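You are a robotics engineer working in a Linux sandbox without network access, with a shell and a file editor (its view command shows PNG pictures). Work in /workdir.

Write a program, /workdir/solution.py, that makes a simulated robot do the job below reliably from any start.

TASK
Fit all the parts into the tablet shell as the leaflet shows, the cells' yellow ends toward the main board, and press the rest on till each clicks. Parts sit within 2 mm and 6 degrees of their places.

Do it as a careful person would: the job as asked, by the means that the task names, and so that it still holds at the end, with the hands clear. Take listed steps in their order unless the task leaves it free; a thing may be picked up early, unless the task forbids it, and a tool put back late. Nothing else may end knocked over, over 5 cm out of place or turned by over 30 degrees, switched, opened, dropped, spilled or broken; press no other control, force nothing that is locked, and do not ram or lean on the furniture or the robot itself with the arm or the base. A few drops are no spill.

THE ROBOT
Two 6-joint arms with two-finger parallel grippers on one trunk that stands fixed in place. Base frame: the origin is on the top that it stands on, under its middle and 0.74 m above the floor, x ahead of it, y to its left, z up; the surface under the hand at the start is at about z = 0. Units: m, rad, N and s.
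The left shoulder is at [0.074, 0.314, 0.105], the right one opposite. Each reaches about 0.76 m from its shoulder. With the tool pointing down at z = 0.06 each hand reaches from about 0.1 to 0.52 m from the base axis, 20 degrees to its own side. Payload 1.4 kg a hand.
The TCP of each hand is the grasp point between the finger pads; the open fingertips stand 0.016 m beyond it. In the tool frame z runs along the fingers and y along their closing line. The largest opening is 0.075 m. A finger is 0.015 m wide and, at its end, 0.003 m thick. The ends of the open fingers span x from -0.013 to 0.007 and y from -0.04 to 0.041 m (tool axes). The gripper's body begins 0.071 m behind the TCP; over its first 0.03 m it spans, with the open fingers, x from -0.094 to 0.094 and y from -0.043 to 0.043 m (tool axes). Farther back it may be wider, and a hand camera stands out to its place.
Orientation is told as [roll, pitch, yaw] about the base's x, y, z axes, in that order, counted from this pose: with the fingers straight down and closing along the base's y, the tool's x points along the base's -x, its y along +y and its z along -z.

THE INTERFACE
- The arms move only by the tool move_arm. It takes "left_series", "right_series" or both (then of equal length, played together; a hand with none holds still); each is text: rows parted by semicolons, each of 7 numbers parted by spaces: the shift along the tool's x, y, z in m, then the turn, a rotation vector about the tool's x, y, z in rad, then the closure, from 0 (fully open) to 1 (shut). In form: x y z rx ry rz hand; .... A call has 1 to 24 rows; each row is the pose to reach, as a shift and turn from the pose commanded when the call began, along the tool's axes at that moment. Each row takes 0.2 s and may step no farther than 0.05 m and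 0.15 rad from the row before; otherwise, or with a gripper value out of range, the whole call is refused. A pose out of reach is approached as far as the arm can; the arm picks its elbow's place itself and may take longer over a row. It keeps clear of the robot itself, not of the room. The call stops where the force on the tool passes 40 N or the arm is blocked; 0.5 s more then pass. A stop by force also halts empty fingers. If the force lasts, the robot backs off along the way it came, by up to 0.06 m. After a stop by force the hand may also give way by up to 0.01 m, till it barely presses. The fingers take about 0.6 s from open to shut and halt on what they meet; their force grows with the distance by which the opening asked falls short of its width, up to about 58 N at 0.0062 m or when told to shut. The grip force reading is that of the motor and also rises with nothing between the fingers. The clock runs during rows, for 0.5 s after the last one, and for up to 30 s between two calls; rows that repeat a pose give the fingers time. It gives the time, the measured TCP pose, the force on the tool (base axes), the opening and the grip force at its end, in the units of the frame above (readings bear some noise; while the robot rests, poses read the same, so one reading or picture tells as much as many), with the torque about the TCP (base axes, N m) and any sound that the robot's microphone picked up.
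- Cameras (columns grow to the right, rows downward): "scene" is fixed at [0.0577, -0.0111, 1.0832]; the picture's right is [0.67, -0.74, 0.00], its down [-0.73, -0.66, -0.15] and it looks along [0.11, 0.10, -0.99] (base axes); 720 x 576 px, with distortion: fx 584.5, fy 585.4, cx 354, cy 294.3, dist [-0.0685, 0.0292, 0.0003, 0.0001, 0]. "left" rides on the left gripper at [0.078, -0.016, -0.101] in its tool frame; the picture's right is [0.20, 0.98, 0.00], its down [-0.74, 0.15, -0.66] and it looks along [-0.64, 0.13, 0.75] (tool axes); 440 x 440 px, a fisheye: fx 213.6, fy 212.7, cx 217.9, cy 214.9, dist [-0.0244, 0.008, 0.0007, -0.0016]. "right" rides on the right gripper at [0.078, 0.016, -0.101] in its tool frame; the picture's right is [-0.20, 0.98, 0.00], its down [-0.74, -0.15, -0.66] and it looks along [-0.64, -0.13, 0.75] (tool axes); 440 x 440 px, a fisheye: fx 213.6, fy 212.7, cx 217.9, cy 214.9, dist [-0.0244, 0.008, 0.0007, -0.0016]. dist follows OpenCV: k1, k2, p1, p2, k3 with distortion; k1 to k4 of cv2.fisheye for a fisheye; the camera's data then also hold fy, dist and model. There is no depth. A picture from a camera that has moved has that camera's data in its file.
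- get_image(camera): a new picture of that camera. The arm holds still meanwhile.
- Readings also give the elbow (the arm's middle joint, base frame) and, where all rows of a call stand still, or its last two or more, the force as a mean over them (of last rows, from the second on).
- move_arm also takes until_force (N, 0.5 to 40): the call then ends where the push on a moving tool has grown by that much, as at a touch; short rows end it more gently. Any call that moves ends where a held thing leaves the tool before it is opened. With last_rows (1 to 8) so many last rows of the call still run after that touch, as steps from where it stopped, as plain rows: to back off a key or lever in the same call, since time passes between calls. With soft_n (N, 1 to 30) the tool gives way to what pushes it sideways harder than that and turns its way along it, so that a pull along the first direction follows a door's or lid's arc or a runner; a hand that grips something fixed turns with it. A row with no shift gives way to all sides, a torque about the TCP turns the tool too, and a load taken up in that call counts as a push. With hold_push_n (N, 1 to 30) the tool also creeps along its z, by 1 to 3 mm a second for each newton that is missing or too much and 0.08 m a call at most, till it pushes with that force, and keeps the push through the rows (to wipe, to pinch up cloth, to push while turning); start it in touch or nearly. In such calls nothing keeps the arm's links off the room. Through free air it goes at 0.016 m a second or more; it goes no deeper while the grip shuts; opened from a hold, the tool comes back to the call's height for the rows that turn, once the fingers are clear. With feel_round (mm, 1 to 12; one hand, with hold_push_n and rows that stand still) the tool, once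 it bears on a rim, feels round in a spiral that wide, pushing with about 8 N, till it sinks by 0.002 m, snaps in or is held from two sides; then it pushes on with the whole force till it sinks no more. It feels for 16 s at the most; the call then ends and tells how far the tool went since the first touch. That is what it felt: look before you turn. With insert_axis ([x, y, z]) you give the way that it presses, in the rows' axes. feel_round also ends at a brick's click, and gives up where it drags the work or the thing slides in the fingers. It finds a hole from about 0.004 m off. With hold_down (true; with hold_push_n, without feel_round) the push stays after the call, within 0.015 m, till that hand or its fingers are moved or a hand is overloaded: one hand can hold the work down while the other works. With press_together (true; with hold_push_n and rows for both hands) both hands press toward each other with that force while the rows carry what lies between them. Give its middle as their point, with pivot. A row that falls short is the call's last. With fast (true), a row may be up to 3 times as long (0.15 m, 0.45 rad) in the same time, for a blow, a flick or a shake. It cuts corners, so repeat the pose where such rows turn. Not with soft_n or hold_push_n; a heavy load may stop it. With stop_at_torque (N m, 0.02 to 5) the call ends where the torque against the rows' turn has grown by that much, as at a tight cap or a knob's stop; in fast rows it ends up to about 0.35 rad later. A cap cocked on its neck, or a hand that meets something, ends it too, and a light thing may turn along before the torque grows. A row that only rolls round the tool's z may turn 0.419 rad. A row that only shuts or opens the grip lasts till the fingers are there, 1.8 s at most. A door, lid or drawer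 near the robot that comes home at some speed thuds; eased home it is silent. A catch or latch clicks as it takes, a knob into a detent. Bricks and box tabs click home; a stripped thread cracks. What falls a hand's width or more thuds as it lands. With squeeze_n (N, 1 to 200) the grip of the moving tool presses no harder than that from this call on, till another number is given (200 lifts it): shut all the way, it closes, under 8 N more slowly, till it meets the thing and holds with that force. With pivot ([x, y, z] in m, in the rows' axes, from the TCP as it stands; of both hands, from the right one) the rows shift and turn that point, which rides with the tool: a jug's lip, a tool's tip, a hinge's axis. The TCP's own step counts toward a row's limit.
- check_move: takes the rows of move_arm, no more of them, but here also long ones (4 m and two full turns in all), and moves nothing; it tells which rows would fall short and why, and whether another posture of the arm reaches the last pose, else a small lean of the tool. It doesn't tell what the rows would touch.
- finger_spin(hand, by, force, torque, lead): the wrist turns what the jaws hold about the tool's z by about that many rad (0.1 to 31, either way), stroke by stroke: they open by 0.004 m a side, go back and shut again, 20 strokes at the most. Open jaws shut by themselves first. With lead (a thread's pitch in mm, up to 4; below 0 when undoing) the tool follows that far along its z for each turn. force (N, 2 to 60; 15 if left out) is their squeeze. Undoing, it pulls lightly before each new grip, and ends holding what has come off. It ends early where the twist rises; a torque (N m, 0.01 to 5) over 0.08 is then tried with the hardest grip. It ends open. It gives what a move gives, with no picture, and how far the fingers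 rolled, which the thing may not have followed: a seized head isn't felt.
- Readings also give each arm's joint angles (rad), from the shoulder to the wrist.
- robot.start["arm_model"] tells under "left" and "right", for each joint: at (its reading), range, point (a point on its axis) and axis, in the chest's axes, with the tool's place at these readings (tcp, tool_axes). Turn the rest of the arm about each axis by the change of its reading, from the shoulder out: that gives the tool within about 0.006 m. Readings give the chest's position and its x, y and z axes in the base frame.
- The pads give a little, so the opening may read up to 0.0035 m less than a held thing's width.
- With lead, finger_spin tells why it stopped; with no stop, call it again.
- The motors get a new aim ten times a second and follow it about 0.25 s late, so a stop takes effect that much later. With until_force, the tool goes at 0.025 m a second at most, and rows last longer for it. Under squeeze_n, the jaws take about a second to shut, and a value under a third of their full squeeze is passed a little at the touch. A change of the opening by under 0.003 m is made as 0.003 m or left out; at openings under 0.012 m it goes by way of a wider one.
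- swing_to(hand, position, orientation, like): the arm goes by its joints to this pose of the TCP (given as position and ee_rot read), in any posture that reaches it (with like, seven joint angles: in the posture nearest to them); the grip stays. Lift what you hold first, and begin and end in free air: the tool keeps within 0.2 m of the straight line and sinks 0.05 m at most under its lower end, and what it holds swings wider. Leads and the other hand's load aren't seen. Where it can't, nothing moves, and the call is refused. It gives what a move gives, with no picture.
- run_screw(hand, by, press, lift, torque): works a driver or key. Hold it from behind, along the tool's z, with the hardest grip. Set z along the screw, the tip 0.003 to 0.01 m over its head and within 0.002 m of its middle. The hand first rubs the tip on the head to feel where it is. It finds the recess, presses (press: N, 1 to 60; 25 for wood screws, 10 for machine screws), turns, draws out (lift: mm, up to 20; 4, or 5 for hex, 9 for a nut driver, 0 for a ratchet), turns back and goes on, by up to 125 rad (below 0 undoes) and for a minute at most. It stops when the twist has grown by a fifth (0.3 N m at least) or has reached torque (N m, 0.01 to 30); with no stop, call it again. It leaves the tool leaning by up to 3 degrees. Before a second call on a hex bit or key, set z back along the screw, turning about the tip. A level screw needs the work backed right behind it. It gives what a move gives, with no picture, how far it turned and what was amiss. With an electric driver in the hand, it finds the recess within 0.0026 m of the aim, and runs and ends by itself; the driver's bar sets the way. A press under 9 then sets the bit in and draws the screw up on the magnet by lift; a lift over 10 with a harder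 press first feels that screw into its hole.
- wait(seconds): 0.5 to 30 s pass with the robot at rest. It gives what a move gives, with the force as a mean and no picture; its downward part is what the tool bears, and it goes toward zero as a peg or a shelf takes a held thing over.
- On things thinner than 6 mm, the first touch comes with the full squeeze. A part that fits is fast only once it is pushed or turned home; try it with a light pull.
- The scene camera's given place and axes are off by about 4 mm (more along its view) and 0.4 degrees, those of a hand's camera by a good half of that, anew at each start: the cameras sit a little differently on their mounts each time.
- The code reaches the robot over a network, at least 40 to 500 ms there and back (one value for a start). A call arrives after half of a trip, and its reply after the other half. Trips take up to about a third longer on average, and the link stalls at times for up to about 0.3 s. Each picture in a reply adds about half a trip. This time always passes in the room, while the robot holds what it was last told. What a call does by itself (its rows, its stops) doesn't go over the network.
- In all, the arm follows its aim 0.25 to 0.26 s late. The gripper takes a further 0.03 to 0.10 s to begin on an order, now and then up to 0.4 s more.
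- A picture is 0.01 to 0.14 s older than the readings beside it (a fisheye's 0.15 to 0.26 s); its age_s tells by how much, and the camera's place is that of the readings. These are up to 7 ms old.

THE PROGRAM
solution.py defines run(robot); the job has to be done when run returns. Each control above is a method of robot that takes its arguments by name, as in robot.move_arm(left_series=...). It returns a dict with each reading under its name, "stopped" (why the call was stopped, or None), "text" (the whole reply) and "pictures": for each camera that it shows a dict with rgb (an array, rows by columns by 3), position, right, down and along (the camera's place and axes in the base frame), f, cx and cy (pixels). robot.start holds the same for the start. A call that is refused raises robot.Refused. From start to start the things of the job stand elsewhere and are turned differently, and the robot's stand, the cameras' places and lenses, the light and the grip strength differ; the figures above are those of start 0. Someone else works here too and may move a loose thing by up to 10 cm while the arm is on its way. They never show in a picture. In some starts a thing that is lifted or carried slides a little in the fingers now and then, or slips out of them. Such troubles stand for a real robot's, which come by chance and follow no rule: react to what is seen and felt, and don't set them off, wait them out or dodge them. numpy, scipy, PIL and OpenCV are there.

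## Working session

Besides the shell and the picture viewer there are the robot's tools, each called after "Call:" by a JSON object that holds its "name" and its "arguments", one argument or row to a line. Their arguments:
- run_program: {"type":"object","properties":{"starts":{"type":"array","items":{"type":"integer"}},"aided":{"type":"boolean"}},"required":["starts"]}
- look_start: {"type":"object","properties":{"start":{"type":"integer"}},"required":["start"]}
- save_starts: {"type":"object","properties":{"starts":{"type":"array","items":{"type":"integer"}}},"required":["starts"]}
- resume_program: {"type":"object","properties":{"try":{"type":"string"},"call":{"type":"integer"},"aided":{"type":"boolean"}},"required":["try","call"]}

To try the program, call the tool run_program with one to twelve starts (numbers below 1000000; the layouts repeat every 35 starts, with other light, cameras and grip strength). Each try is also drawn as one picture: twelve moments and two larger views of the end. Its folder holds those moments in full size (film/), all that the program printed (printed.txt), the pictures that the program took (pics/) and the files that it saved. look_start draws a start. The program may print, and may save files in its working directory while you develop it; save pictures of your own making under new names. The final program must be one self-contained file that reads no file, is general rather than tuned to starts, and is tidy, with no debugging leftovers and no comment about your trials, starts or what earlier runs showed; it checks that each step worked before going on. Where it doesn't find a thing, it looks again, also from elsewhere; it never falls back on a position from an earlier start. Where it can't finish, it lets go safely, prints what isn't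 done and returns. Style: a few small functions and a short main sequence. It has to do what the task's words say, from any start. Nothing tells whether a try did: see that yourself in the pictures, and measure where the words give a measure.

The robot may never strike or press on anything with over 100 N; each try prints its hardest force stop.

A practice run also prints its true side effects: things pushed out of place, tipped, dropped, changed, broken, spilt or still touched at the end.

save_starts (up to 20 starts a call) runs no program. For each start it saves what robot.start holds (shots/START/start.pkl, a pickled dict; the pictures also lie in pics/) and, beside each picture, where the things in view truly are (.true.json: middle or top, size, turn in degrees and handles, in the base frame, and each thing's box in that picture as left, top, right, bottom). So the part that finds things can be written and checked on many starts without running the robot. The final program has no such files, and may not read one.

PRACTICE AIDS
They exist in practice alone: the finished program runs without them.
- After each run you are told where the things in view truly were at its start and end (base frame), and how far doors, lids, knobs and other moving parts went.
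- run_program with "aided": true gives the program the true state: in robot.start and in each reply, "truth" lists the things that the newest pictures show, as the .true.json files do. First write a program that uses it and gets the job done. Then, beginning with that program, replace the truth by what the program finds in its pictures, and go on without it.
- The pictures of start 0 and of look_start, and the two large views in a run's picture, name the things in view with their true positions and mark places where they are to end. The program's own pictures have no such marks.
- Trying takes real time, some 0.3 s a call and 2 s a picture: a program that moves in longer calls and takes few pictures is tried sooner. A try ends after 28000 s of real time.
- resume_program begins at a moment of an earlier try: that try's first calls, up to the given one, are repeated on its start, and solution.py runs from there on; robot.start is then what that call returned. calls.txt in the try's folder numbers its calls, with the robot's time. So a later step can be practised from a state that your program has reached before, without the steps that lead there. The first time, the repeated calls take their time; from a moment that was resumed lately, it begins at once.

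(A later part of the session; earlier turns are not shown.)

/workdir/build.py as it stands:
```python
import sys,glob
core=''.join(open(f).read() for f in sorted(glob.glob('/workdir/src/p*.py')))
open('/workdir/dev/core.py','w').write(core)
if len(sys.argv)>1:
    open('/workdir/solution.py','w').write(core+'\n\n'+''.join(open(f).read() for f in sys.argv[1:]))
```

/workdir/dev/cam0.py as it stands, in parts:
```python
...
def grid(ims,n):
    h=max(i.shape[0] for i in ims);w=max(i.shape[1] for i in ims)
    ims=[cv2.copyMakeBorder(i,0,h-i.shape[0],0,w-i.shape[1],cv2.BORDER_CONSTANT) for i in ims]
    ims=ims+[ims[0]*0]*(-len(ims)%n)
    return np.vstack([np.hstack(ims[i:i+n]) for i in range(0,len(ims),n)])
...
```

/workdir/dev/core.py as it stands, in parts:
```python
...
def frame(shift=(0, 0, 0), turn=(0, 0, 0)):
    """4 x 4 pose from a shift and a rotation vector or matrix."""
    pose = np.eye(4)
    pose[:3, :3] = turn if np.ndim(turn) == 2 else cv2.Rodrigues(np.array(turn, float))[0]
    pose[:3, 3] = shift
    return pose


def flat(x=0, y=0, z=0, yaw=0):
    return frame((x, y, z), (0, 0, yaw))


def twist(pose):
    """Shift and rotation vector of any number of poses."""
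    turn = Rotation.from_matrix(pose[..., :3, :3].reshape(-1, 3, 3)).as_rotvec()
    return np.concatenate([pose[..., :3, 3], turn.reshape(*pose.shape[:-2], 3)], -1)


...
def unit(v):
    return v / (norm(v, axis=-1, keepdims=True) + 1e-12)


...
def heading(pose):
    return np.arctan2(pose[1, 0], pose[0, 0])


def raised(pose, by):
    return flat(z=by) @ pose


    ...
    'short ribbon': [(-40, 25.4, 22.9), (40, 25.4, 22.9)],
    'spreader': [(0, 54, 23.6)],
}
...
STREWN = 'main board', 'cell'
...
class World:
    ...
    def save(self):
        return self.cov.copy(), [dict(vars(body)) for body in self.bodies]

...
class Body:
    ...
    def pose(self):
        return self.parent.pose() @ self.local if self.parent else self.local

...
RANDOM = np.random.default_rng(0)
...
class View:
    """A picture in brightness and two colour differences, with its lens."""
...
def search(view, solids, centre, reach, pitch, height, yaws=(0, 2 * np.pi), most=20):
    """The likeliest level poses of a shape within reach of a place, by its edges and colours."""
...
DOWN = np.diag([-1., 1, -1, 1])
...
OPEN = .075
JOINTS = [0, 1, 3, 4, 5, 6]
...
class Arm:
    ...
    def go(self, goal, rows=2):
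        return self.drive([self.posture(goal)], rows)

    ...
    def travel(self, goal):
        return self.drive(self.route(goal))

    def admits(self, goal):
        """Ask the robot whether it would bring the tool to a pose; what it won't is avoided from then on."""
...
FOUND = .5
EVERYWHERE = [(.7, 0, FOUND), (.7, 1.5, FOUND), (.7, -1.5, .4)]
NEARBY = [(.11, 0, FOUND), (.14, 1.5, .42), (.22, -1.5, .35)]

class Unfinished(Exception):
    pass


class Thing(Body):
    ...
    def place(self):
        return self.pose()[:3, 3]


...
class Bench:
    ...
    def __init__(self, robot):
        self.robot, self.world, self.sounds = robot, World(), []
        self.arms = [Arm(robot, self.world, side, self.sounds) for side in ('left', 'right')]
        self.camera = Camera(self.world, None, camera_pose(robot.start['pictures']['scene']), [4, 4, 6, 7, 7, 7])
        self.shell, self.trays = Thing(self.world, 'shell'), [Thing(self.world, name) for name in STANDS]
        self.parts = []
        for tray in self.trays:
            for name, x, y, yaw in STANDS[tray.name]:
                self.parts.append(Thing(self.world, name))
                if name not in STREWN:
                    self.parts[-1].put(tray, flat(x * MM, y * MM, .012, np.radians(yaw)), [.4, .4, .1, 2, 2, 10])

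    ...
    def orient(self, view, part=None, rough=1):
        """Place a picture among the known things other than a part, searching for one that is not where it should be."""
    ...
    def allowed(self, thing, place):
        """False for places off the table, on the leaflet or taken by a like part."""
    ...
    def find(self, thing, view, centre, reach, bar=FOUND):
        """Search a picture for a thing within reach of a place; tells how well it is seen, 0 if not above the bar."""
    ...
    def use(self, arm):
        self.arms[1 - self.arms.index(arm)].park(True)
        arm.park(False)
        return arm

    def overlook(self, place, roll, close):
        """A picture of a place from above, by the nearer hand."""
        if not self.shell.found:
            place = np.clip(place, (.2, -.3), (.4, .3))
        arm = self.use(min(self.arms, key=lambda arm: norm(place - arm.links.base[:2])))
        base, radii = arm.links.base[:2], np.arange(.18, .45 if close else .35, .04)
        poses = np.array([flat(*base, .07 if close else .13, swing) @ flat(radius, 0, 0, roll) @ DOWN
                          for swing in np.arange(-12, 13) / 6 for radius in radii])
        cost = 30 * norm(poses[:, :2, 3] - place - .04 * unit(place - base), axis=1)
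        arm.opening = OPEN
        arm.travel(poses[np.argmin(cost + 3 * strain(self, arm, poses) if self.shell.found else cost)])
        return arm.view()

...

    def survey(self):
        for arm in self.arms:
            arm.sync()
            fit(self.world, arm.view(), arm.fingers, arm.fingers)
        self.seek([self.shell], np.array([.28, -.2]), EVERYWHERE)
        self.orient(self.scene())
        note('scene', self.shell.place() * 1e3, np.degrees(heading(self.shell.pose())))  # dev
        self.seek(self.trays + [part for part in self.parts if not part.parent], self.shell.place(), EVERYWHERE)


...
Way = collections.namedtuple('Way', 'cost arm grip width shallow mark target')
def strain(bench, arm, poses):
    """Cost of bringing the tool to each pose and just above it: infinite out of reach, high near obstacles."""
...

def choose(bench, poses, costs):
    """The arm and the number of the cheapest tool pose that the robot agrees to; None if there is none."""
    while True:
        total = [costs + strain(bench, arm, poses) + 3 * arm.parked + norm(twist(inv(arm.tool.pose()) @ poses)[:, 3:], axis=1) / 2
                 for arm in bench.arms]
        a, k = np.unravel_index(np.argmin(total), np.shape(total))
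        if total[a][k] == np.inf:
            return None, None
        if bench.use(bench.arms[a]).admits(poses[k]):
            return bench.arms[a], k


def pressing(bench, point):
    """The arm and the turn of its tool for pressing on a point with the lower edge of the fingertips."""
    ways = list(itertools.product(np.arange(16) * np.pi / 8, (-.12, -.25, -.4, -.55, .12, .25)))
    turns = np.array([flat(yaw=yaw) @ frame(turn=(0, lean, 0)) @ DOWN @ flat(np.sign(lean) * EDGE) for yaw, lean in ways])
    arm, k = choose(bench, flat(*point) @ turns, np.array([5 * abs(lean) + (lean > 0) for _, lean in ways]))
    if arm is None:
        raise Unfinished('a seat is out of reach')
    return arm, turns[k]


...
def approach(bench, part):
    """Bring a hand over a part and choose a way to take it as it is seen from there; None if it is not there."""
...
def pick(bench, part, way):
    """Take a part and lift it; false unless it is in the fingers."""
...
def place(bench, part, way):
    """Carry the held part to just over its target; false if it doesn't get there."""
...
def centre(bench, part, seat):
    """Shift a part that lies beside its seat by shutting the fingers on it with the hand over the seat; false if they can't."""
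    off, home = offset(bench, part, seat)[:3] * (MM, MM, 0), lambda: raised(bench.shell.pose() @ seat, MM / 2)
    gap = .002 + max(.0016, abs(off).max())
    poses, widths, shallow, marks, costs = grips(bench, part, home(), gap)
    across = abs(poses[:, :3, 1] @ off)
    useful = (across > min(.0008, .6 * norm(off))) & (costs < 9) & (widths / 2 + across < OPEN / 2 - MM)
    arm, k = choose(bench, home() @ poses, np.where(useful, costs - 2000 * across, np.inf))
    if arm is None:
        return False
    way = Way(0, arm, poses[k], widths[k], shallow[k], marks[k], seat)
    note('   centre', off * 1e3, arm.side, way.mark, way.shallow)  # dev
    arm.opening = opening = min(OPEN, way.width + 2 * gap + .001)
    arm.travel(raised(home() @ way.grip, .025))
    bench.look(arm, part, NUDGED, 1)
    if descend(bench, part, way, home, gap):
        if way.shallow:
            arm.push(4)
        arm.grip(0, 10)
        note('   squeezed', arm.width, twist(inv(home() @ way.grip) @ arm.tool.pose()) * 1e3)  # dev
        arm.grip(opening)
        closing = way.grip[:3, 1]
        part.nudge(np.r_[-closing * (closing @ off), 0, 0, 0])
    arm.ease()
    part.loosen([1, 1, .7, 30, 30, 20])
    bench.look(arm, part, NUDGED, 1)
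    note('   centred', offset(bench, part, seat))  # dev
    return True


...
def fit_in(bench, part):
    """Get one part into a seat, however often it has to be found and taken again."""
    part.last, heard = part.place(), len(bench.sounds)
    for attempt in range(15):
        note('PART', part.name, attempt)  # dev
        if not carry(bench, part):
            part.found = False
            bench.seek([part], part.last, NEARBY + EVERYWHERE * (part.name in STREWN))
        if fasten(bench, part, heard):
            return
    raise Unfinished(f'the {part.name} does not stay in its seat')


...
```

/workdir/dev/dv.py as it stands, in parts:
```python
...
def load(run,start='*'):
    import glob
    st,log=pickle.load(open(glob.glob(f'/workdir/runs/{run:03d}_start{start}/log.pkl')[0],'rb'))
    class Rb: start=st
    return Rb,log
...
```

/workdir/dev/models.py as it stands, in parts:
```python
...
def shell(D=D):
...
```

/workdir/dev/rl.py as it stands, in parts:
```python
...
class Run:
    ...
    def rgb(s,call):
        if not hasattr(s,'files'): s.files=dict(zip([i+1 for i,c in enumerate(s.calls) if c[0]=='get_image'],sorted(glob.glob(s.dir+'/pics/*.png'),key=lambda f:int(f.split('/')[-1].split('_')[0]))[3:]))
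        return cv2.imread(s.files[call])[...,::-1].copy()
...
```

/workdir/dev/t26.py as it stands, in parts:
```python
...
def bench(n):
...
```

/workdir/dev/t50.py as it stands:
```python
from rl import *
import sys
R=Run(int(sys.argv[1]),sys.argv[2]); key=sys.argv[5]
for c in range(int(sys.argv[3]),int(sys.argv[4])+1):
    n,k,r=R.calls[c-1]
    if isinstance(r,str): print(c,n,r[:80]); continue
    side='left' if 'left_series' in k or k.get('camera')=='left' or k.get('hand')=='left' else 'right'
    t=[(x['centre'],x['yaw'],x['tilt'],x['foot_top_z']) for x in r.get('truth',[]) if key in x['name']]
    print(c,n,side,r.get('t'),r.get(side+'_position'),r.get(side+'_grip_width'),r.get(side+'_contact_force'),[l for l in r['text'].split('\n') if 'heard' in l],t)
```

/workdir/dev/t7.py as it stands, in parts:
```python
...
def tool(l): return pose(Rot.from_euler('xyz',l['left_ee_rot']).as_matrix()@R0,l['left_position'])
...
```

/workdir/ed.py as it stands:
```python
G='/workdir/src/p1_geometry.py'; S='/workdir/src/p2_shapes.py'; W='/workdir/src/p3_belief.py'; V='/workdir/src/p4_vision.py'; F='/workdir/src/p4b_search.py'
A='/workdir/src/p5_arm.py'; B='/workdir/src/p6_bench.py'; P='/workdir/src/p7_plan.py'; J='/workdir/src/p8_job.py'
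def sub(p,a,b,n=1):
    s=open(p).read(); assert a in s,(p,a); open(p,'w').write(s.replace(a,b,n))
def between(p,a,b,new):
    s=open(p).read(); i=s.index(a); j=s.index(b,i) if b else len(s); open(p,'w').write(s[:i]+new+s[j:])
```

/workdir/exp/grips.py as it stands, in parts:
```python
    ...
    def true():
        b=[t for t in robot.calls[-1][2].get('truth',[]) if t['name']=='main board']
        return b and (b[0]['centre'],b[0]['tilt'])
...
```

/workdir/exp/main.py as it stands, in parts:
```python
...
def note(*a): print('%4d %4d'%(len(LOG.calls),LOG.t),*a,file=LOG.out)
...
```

View /workdir/v/a.png

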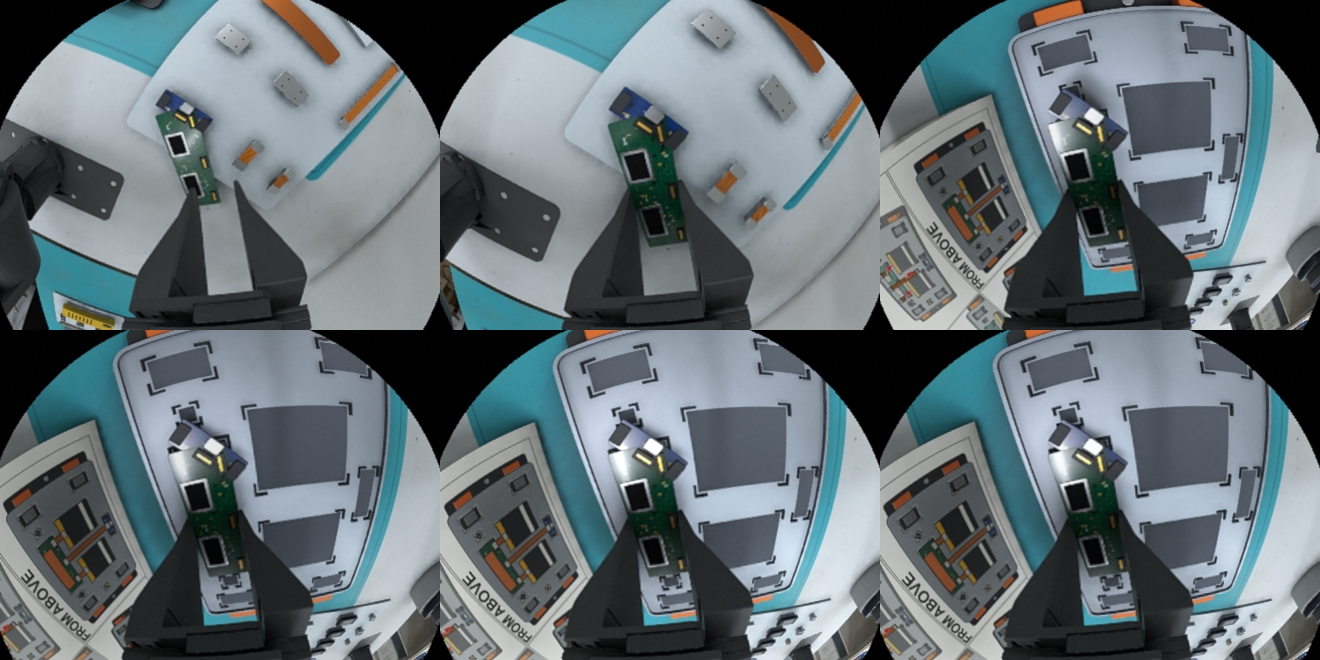

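```bash
cd /workdir/dev && python3 t50.py 26 221 29 29 board | cut -c1-300;  python3 t50.py 26 221 1850 1858 board | grep centre -v | cut -c1-300 | tail -2; for c in 717 722 728 735 ; do python3 t50.py 26 217 $c $c speaker | cut -c1-250; done; python3 - <<'E'
from rl import *
def z(R,c,x,y,h=45): 
    G=[i+1 for i,k in enumerate(R.calls) if k[0]=='get_image']; c=min(G,key=lambda g:abs(g-c))
    return cv2.resize(np.clip(R.rgb(c)[y-h:y+h,x-h:x+h]*1.3,0,255).astype(np.uint8),(330,330),interpolation=cv2.INTER_CUBIC)
R=Run(26,221); ims=[z(R,29,185,118,35),z(R,41,207,125),z(R,64,207,125),z(R,1850,205,140,70)]
R=Run(26,217); ims+=[z(R,c,215,200,60) for c in (706,709,717,722)]
save('a',grid(ims,4))
E
```

```text
29 get_image right None None None None [] [([0.141, -0.447, 0.009], 47.0, 10, [0.0, 0.019]), ([0.179, -0.416, 0.015], 87.0, 10, [0.012, 0.019])]
1857 move_arm right 2043.2 [0.2564, -0.2967, 0.1603] 0.0201 [1.6, -0.3, 0.9] [] [([0.363, -0.21, 0.023], -89.0, 1, [0.02, 0.025]), ([0.358, -0.257, 0.023], -37.0, 0, [0.021, 0.026])]
1858 move_arm right 2047.0 [0.4379, -0.2996, 0.4957] 0.0201 [0.0, -0.9, -0.6] [] [([0.363, -0.21, 0.023], -89.0, 1, [0.02, 0.025]), ([0.358, -0.257, 0.023], -37.0, 0, [0.021, 0.026])]
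717 get_image left None None None None [] [([0.241, 0.247, 0.015], -69.0, 0, [0.012, 0.018]), ([0.267, -0.014, 0.022], -89.0, 7, [0.017, 0.026]), ([0.272, 0.165, 0.015], -69.0, 0, [0.012, 0.018]), ([0.287, 0.123, 0.015], -69.0, 0, [0.012, 0.018])]
722 get_image left None None None None [] [([0.241, 0.247, 0.015], -69.0, 0, [0.012, 0.018]), ([0.267, -0.012, 0.022], 89.0, 174, [0.018, 0.026]), ([0.272, 0.165, 0.015], -69.0, 0, [0.012, 0.018]), ([0.287, 0.123, 0.015], -69.0, 0, [0.012, 0.018])]
728 get_image left None None None None [] [([0.241, 0.247, 0.015], -69.0, 0, [0.012, 0.018]), ([0.267, -0.012, 0.022], 89.0, 174, [0.018, 0.026]), ([0.272, 0.165, 0.015], -69.0, 0, [0.012, 0.018]), ([0.287, 0.123, 0.015], -69.0, 0, [0.012, 0.018])]
735 move_arm left 834.9 [0.2594, -0.0241, 0.0382] 0.0194 [-0.3, -1.5, 0.2] [] [([0.241, 0.247, 0.015], -69.0, 0, [0.012, 0.018]), ([0.267, -0.011, 0.021], 90.0, 180, [0.018, 0.024]), ([0.272, 0.165, 0.015], -69.0, 0, [0.012, 0.018]), ([0.287, 0.123, 
```

View /workdir/v/a.png

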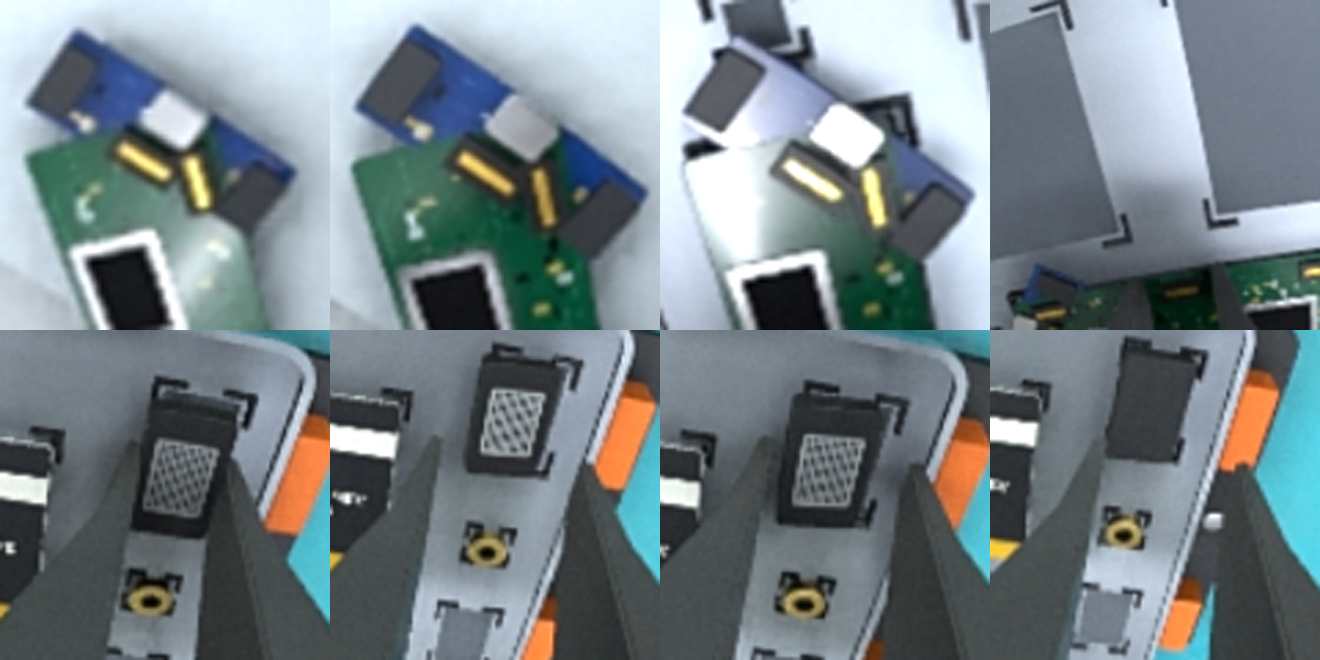

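```bash
cd /workdir/dev && cat layouts.py | head -40; python3 - <<'E'
import json,glob
for n in range(35):
    T={}
    for f in glob.glob(f'/workdir/shots/{n}/pics/*.true.json'):
        j=json.load(open(f))
        for t in (j if isinstance(j,list) else j.get('things',j.get('truth',[]))): T[t['name'],tuple(t['centre'])]=t
    print(n,[(''.join(w[:2] for w in k[0].split()),t['tilt'],t['foot_top_z']) for k,t in T.items() if t.get('tilt') and 'plug' not in k[0] and 'leaf' not in k[0]])
E
```

```text
from dv import *
import json,glob
exec(open('/workdir/exp/lab.py').read().split('class Lab')[0])
NAMES={'battery cell':'cell','main board':'board','short ribbon':'shortrib','speaker box':'speaker','large camera':'large','small camera':'small','vibration motor':'motor','charging board':'charger','long ribbon':'longrib','long shield can':'longcan','short shield can':'shortcan','copper heat spreader':'spreader'}
def truth(n):
    T={}
    for f in glob.glob(f'/workdir/shots/{n%35}/pics/*.true.json'):
        for t in json.load(open(f))['things']:
            if t['name'] in NAMES: T[(NAMES[t['name']],tuple(t['centre']))]=t
    return T
def layout(n):
    n%=35; T=truth(n); F=pickle.load(open('/workdir/dev/found.pkl','rb'))[n]
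    sh=F['shell'][0][1]; y={2:-.16,23:.09,28:-.01,29:-.11,30:.09}
    L=dict(shell=flat(*((.312,y[n]) if n in y else sh[:2,3]),0,-np.pi/2))
    for name,keys in (('trayL',('large','small','motor')),('trayR',('longcan','shortcan','spreader','longrib'))):
        for k,x,y,a in [(NEW.get(k,k),*r) for k,*r in STANDS[OLD[name]]]:
            t=[t for (kk,_),t in T.items() if kk==k and k in keys and t['tilt']==0]
            if t: L[name]=flat(*t[0]['centre'][:2],0,np.radians(t[0]['yaw']))@flat(-x*MM,-y*MM); break
    L['loose']=[(k,flat(*t['centre'][:2],t['centre'][2]-.002,np.radians(t['yaw'])),t['tilt']) for (k,_),t in T.items() if k in('cell','board')]
    return L
0 [('bace', 9, [0.0, 0.018]), ('mabo', 10, [0.0, 0.012])]
1 [('bace', 4, [0.0, 0.011])]
2 []
3 [('mabo', 4, [0.0, 0.01])]
4 [('bace', 10, [0.0, 0.02])]
5 [('bace', 5, [0.0, 0.011])]
6 []
7 [('bace', 5, [0.0, 0.011]), ('bace', 6, [0.0, 0.011]), ('mabo', 1, [0.012, 0.016]), ('lori', 1, [0.012, 0.015])]
8 [('bace', 4, [0.0, 0.011])]
9 [('bace', 4, [0.0, 0.011]), ('bace', 5, [0.0, 0.012])]
10 []
11 [('bace', 12, [0.0, 0.018]), ('mabo', 10, [0.0, 0.019]), ('chbo', 10, [0.012, 0.019])]
12 [('mabo', 4, [0.0, 0.011])]
13 [('mabo', 9, [0.0, 0.02]), ('lori', 9, [0.012, 0.016])]
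14 [('bace', 5, [0.0, 0.01])]
15 [('bace', 6, [0.0, 0.012]), ('bace', 6, [0.0, 0.012]), ('mabo', 4, [0.011, 0.021]), ('lori', 1, [0.012, 0.015])]
16 [('bace', 4, [0.0, 0.011]), ('mabo', 4, [0.0, 0.01])]
17 [('bace', 5, [0.0, 0.011]), ('bace', 5, [0.0, 0.011]), ('mabo', 4, [0.0, 0.01])]
18 []
19 [('bace', 5, [0.0, 0.013])]
20 [('bace', 5, [0.0, 0.012])]
21 [('bace', 11, [0.0, 0.02]), ('mabo', 1, [0.013, 0.018]), ('loshca', 1, [0.012, 0.014]), ('shshca', 1, [0.012, 0.014])]
22 [('bace', 11, [0.0, 0.022]), ('mabo', 3, [0.0, 0.009])]
23 [('bace', 4, [0.0, 0.011])]
24 []
25 []
26 [('bace', 9, [0.0, 0.018]), ('mabo', 6, [0.006, 0.018])]
27 [('bace', 10, [0.0, 0.019])]
28 []
29 [('bace', 13, [0.0, 0.018]), ('bace', 6, [0.0, 0.012]), ('mabo', 24, [0.0, 0.027]), ('lori', 23, [0.011, 0.018])]
30 [('bace', 7, [0.0, 0.012]), ('mabo', 11, [0.0, 0.01])]
31 [('bace', 5, [0.0, 0.011]), ('mabo', 10, [0.005, 0.022]), ('loshca', 10, [0.012, 0.016])]
32 [('bace', 6, [0.0, 0.011])]
33 [('bace', 4, [0.0, 0.01]), ('bace', 6, [0.0, 0.011])]
34 []
```

```bash
cd /workdir/dev && cat > t73.py <<'E'
from rl import *
import sys,re
for r in eval(sys.argv[1]):
  for d in sorted(glob.glob('/workdir/runs/%03d_start*'%r)):
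    R=Run(r,d.split('start')[1])
    for c,(n,k,x) in enumerate(R.calls):
        if not isinstance(x,str) and n=='move_arm' and re.search('leant|meet the robot',x['text']):
            side='left' if 'left_series' in k else 'right'; o='left' if side=='right' else 'right'
            print(d[-3:],c+1,side,np.array(x[side+'_position']),np.array(x[side+'_joint angles'])[JOINTS],'elbow',np.array(x[side+'_elbow']),'| other',np.array(x[o+'_position']),re.findall(r'the \w+ \w+ leant[^\n]*',x['text']))
E
python3 t73.py "[24,25,26]"; python3 - <<'E'
from rl import *
R=Run(26,232); G=[i+1 for i,c in enumerate(R.calls) if c[0]=='get_image']; print(G)
for f in R.fits:
    if f[0]=='match' and f[4]=='cell' and abs(f[5][4]-407)<40 and abs(f[5][5]-432)<40: print(f[1].get('call'),np.array(f[5]))
save('a',grid([cv2.resize(R.rgb(c),(420,420)) for c in (9,14,17,30,42,47)],3))
E
```

```text
144 31 right [ 0.18 -0.43  0.15] [-0.82 -0.19  1.91  1.43  1.57 -0.01] elbow [ 0.04 -0.28  0.36] | other [0.25 0.31 0.16] ['the right forearm leant on something, up to 18 N']
144 163 right [0.06 0.14 0.05] [1.48 0.77 1.07 1.29 1.58 1.09] elbow [ 0.08 -0.1   0.29] | other [0.24 0.31 0.16] []
174 730 right [ 0.25 -0.33  0.16] [-0.05 -0.19  1.85  1.44  1.66 -0.02] elbow [ 0.03 -0.3   0.36] | other [ 0.25 -0.17  0.03] ['the left forearm leant on something, up to 20 N']
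174 732 right [ 0.25 -0.33  0.16] [-0.05 -0.18  1.85  1.44  1.67 -0.03] elbow [ 0.03 -0.3   0.36] | other [ 0.25 -0.18  0.04] ['the left forearm leant on something, up to 9 N']
174 735 left [0.27 0.3  0.13] [-0.04 -0.2   1.97  1.23  1.49 -0.1 ] elbow [0.03 0.3  0.36] | other [ 0.25 -0.33  0.16] ['the left forearm leant on something, up to 10 N']
181 147 right [ 0.15 -0.41  0.04] [-0.52 -0.18  2.41  1.06  1.76 -0.45] elbow [ 0.04 -0.29  0.36] | other [0.44 0.3  0.5 ] []
181 149 right [ 0.15 -0.41  0.04] [-0.52 -0.18  2.41  1.06  1.76 -0.45] elbow [ 0.04 -0.29  0.36] | other [0.44 0.3  0.5 ] []
181 151 right [ 0.15 -0.41  0.04] [-0.52 -0.18  2.41  1.06  1.76 -0.45] elbow [ 0.04 -0.29  0.36] | other [0.44 0.3  0.5 ] []
181 153 right [ 0.15 -0.41  0.04] [-0.52 -0.18  2.41  1.06  1.76 -0.45] elbow [ 0.04 -0.29  0.36] | other [0.44 0.3  0.5 ] []
181 155 right [ 0.15 -0.41  0.04] [-0.51 -0.18  2.41  1.06  1.76 -0.44] elbow [ 0.04 -0.29  0.36] | other [0.44 0.3  0.5 ] []
181 157 right [ 0.15 -0.41  0.04] [-0.51 -0.18  2.41  1.06  1.76 -0.44] elbow [ 0.04 -0.29  0.36] | other [0.44 0.3  0.5 ] []
181 871 right [ 0.16 -0.32  0.06] [-0.84 -0.41  2.47  1.27  1.41  0.77] elbow [ 0.   -0.24  0.35] | other [0.44 0.3  0.5 ] []
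181 916 right [ 0.18 -0.33  0.04] [-0.41 -0.64  2.58  1.02  1.56  0.43] elbow [-0.06 -0.25  0.32] | other [0.44 0.3  0.5 ] []
187 15 left [0.06 0.1  0.15] [ 1.62 -0.08  1.81  1.44  1.61 -0.03] elbow [0.06 0.3  0.37] | other [ 0.44 -0.3   0.49] []
210 20 right [ 0.25 -0.36  0.16] [-0.37 -0.12  1.79  1.47  1.45 -0.07] elbow [ 0.05 -0.3   0.37] | other [0.44 0.3  0.5 ] ['the right forearm leant on something, up to 46 N']
232 15 left [0.02 0.12 0.15] [ 1.79 -0.13  1.85  1.47  1.58 -0.03] elbow [0.06 0.31 0.37] | other [ 0.44 -0.3   0.5 ] ['the left forearm leant on something, up to 13 N']
232 28 left [0.02 0.13 0.15] [ 1.79 -0.18  1.89  1.47  1.57 -0.04] elbow [0.07 0.33 0.36] | other [ 0.44 -0.3   0.5 ] ['the left forearm leant on something, up to 14 N']
232 40 left [0.02 0.14 0.15] [ 1.79 -0.19  1.9   1.47  1.57 -0.  ] elbow [0.07 0.33 0.36] | other [ 0.44 -0.3   0.49] ['the left forearm leant on something, up to 15 N']
232 45 left [0.03 0.14 0.15] [ 1.78 -0.18  1.91  1.47  1.58  0.  ] elbow [0.07 0.33 0.36] | other [ 0.44 -0.3   0.5 ] ['the left forearm leant on something, up to 16 N']
[2, 4, 8, 9, 14, 18, 23, 24, 31, 36, 43, 44, 48, 53, 58, 60, 66, 67, 73, 79, 85, 86, 88, 94, 101, 103, 109, 110, 116, 122, 128, 129, 131, 137]
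14 [  0.57  20.     0.     0.65 408.36 419.96]
14 [  0.81  15.     0.6    0.67 407.   423.34]
18 [  0.63  42.     0.11   0.75 404.58 418.59]
18 [  0.68  49.     0.38   0.66 401.74 415.05]
31 [  0.83  11.     1.     0.   421.33 422.2 ]
31 [  0.82  10.     0.98   0.   421.45 422.5 ]
43 [  0.8   14.     0.94   0.04 427.16 423.82]
43 [  0.28  17.     0.     0.   421.48 445.56]
43 [  0.8   14.     0.94   0.03 427.53 424.33]
43 [  0.38  12.     0.77   0.   421.78 441.41]
48 [  0.64  13.     0.84   0.   423.87 444.55]
48 [  0.86  13.     0.87   0.   424.13 420.55]
48 [  0.5   13.     0.72   0.   420.37 445.66]
48 [  0.85  12.     0.88   0.   423.83 420.35]Traceback (most recent call last):
  File "<stdin>", line 5, in <module>
  File "/workdir/dev/rl.py", line 11, in rgb
    return cv2.imread(s.files[call])[...,::-1].copy()
                      ~~~~~~~^^^^^^
KeyError: 17
```

View /workdir/v/a.png

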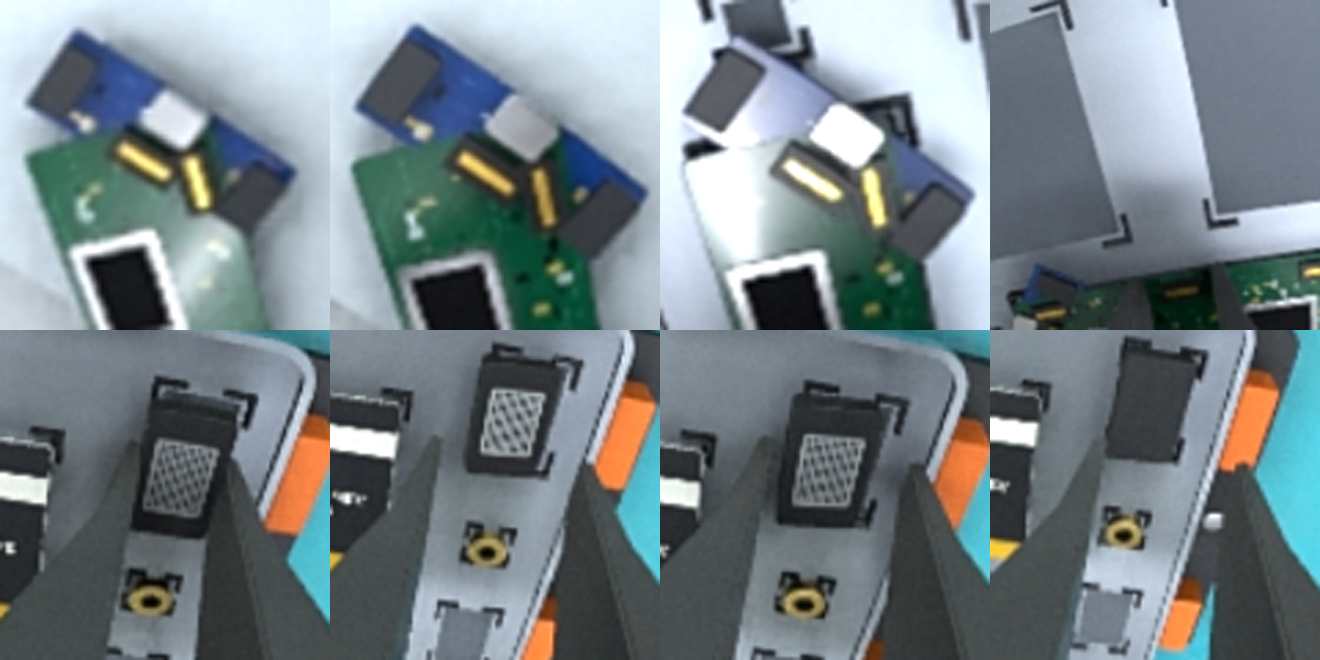

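```bash
cd /workdir/dev && rm -f ../v/a.png; python3 - <<'E'
from rl import *
for r,s,a,b in((26,210,14,23),(24,144,26,34)):
  R=Run(r,s)
  for c in range(a,b):
    n,k,x=R.calls[c-1]
    if n in('move_arm','swing_to') and not isinstance(x,str): print(s,c,n,list(k)[0][:5],np.array(x['right_position']),np.array(x['right_joint angles'])[JOINTS],np.array(x['right_elbow']),[l[:150] for l in x['text'].split('\n') if 'leant' in l or 'stopped' in l])
R=Run(26,232)
ims=[cv2.resize(R.rgb(c),(420,420)) for c in (14,18,31)]
R=Run(26,210); G=[i+1 for i,c in enumerate(R.calls) if c[0]=='get_image' and i<24]; print([(g,R.calls[g-1][1]['camera']) for g in G])
ims+=[cv2.resize(R.rgb(c),(420,420)) for c in [g for g in G if R.calls[g-1][1]['camera']=='scene'][-1:]+G[-2:]]
save('a',grid(ims,3))
E
```

```text
210 15 move_arm left_ [ 0.44 -0.3   0.49] [-0.   -0.16  1.11  0.7   1.57 -0.  ] [ 0.04 -0.3   0.37] []
210 17 move_arm left_ [ 0.44 -0.3   0.49] [-0.   -0.16  1.11  0.7   1.57 -0.  ] [ 0.04 -0.3   0.37] []
210 18 move_arm left_ [ 0.44 -0.3   0.49] [-0.   -0.16  1.11  0.7   1.57 -0.  ] [ 0.04 -0.3   0.37] []
210 19 move_arm right [ 0.26 -0.31  0.16] [-0.02 -0.09  1.78  1.47  1.58 -0.01] [ 0.06 -0.3   0.37] []
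210 20 move_arm right [ 0.25 -0.36  0.16] [-0.37 -0.12  1.79  1.47  1.45 -0.07] [ 0.05 -0.3   0.37] ['the right forearm leant on something, up to 46 N', 'stopped in row 10 (right hand): the arm was blocked (forearm on something outside); the commanded pose is now the measured one']
210 21 swing_to hand [ 0.25 -0.35  0.16] [-0.37 -0.12  1.79  1.47  1.45 -0.07] [ 0.05 -0.3   0.37] ['the right forearm leant on something, up to 11 N']
210 22 move_arm right [ 0.26 -0.31  0.16] [-0.02 -0.09  1.78  1.47  1.57 -0.02] [ 0.06 -0.3   0.37] []
144 28 move_arm left_ [ 0.24 -0.33  0.16] [-0.17 -0.17  1.84  1.48  1.57 -0.01] [ 0.03 -0.3   0.37] []
144 30 move_arm left_ [ 0.24 -0.33  0.16] [-0.17 -0.17  1.84  1.48  1.57 -0.01] [ 0.03 -0.3   0.37] []
144 31 move_arm right [ 0.18 -0.43  0.15] [-0.82 -0.19  1.91  1.43  1.57 -0.01] [ 0.04 -0.28  0.36] ['the right forearm leant on something, up to 18 N']
144 32 swing_to hand [ 0.18 -0.43  0.15] [-0.81 -0.19  1.91  1.43  1.57 -0.01] [ 0.04 -0.28  0.36] ['the right forearm leant on something, up to 15 N']
144 33 move_arm right [ 0.23 -0.33  0.16] [-0.18 -0.18  1.86  1.47  1.56 -0.02] [ 0.03 -0.29  0.36] []
[(2, 'left'), (4, 'right'), (8, 'right'), (9, 'scene'), (14, 'left'), (16, 'left'), (23, 'right')]
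```

View /workdir/v/a.png

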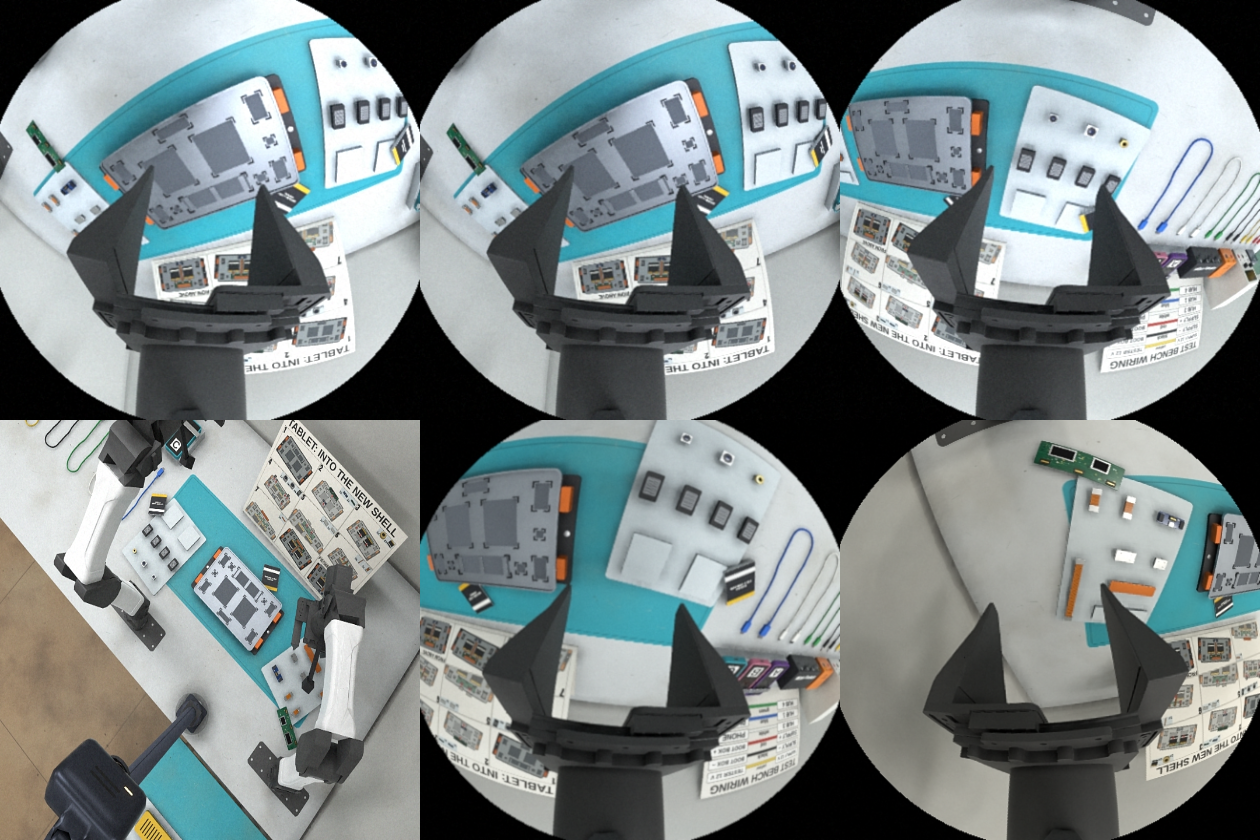

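```bash
cd /workdir && python3 - <<'E'
from ed import *
sub(S,"'spreader': [(0, 54, 23.6)]","'spreader': [(-3, 54, 23.9)]")
between(B,"EVERYWHERE = [","\n\nclass Unfinished","""NEARBY, EVERYWHERE = .11, .7
EYE, SIGHT = np.array([.078, 0, -.118]), np.array([(-.65, 0, .76), (-.76, 0, -.65)])
""")
sub(B,"        self.parts = []\n","        self.shell.local, self.parts = flat(.3, .1, 0, -np.pi / 2), []\n")
between(B,"    def overlook(","    def survey(","""    def overlook(self, spots, weights, sharp):
        \"\"\"A picture that shows much of these spots, best from within a distance; lowers the weights of those it shows.\"\"\"
        places = RANDOM.normal(RANDOM.choice(spots, 800, p=weights / weights.sum()), .06)
        poses = np.array([flat(x if self.shell.found else min(x, .33), y, z, yaw) @ frame(turn=(0, lean, 0)) @ DOWN for (x, y, _), z, yaw, lean
                          in zip(places, *RANDOM.uniform((.06, -2.5, -.4), (.15, 2.5, 0), (800, 3)).T)])
        sights = (spots - poses[:, None, :3, 3]) @ poses[:, :3, :3] - EYE
        ahead, down = np.moveaxis(unit(sights) @ SIGHT.T, -1, 0)
        shown = (ahead > .68) * (down < -.22) * np.minimum(1, sharp / norm(sights, axis=-1)) ** 4
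        arm, k = choose(self, poses, -3 * np.log(shown @ weights + 1e-9), 2.5)
        if arm is None:
            return self.scene()
        arm.opening = OPEN
        arm.travel(poses[k])
        weights *= 1 - .85 * shown[k]
        return arm.view()

    def scene(self):
        return View(self.robot.get_image(camera='scene')['pictures']['scene'], self.camera)

    def seek(self, things, place, reach):
        \"\"\"Look around a place, ever farther and from other sides, till all these things are found.\"\"\"
        grid = itertools.product(np.arange(0, .56, .025), np.arange(-.9, .7, .025), [.01])
        spots = np.array([spot for spot in grid if self.allowed(things[0], spot)])
        weights, size = (1 + (norm(spots - place, axis=1) / reach) ** 2) ** -3, min(thing.radius for thing in things)
        for k in range(30):
            view = self.scene() if k % 5 == 4 and size > .04 else self.overlook(spots, weights, .17 + 3 * size)
            eye = view.camera.pose()[:3, 3]
            area = min((place, min(EVERYWHERE, reach * (1 + k / 8))), (eye, 1.3 * eye[2]), key=lambda area: area[1])
            for thing in things if self.orient(view) else []:
                if not thing.found:
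                    self.find(thing, view, *area, np.clip(FOUND + .05 - k / 100, .35, FOUND))
            if all(thing.found for thing in things):
                return
        raise Unfinished(f'the {next(thing.name for thing in things if not thing.found)} is not found')

""")
sub(B,"self.seek([self.shell], np.array([.28, -.2]), EVERYWHERE)","self.seek([self.shell], np.array([.28, -.15, 0]), .4)")
sub(J,"bench.seek([part], part.last, NEARBY + EVERYWHERE * (part.name in STREWN))","bench.seek([part], part.last, NEARBY)")
between(P,"def choose(","def pressing","""def choose(bench, poses, costs, limit=np.inf):
    \"\"\"The arm and the number of the cheapest tool pose within a limit of strain that the robot agrees to, if there is one.\"\"\"
    while True:
        strains = np.array([strain(bench, arm, poses) for arm in bench.arms])
        moves = [3 * arm.parked + norm(twist(inv(arm.tool.pose()) @ poses)[:, 3:], axis=1) / 2 for arm in bench.arms]
        total = np.where(strains < limit, strains, np.inf) + costs + moves
        a, k = np.unravel_index(total.argmin(), total.shape)
        if total[a, k] == np.inf:
            return None, None
        if bench.use(bench.arms[a]).admits(poses[k]):
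            return bench.arms[a], k


""")
sub(J,"""way = Way(0, arm, poses[k], widths[k], shallow[k], marks[k], seat)""","""way = Way(0, arm, poses[k], widths[k], shallow[k], marks[k], seat)""")
E
cat > exp/tangle.py <<'E'
def assemble(bench):
    part=[p for p in bench.parts if p.name=='main board'][0]
    def tell(tag,arm):
        r=LOG.get_image(camera=arm.side)
        note('TRUTH',tag,[(''.join(w[:2] for w in t['name'].split()),t['centre'],t['yaw'],t['tilt']) for t in r['truth'] if t['tilt'] or t['centre'][2]>.02])
    for _ in range(3):
        way=approach(bench,part)
        if way is None: return
        tell('before',way.arm)
        if pick(bench,part,way): break
        way.arm.go(raised(part.pose() @ way.grip, .03))
    tell('lifted',way.arm)
E
python3 build.py exp/main.py exp/tangle.py; cd dev; cat > t74.py <<'E'
from t26 import *
B=bench(22)
for a in B.arms:
    a.admits=lambda g:True; a.park=lambda p,a=a:setattr(a,'parked',p); a.travel=lambda g,a=a:print(a.side,g[:3,3],'yaw %.2f lean %.2f'%(heading(g@DOWN),g[2,0]),end=' '); a.view=lambda:None
th=[p for p in B.parts if p.name=='cell'][0]
grid=itertools.product(np.arange(0,.56,.025),np.arange(-.9,.7,.025),[.01]); spots=np.array([s for s in grid if B.allowed(th,s)]); w=(1+(norm(spots-B.shell.place(),axis=1)/.7)**2)**-3; w0=w.copy()
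for k in range(12):
    t=time.time(); B.overlook(spots,w,.3); print('left %.2f unseen %.2f'%(w.sum()/w0.sum(),(w>.6*w0).mean()),'%.1fs'%(time.time()-t))
E
python3 t74.py
```

```text
left [0.28 0.1  0.14] yaw 0.10 lean -0.26 left 0.86 unseen 0.89 0.5s
left [0.17 0.16 0.1 ] yaw -0.24 lean -0.37 left 0.77 unseen 0.82 0.5s
left [ 0.34 -0.06  0.14] yaw -0.72 lean -0.38 left 0.68 unseen 0.74 0.5s
left [0.42 0.42 0.12] yaw -0.24 lean -0.29 left 0.60 unseen 0.64 0.5s
left [ 0.17 -0.11  0.13] yaw -0.52 lean -0.37 left 0.53 unseen 0.57 0.5s
left [0.24 0.5  0.12] yaw 0.25 lean -0.31 left 0.48 unseen 0.49 0.5s
left [0.38 0.15 0.15] yaw 0.36 lean -0.36 left 0.44 unseen 0.47 0.5s
left [0.1  0.11 0.07] yaw 0.01 lean -0.09 left 0.39 unseen 0.43 0.5s
left [0.19 0.34 0.11] yaw 0.67 lean -0.30 left 0.35 unseen 0.38 0.5s
left [0.06 0.13 0.08] yaw -0.25 lean -0.06 left 0.33 unseen 0.36 0.5s
left [ 0.05 -0.15  0.08] yaw -0.54 lean -0.35 left 0.30 unseen 0.32 0.5s
left [0.09 0.51 0.12] yaw 0.62 lean -0.31 left 0.28 unseen 0.28 0.5s
```

```bash
cd /workdir && python3 - <<'E'
from ed import *
sub(B,"k % 5 == 4 and size > .04","k % 5 == 0 and size > .04")
E
python3 build.py exp/main.py exp/tangle.py
```

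```text
(no output)
```

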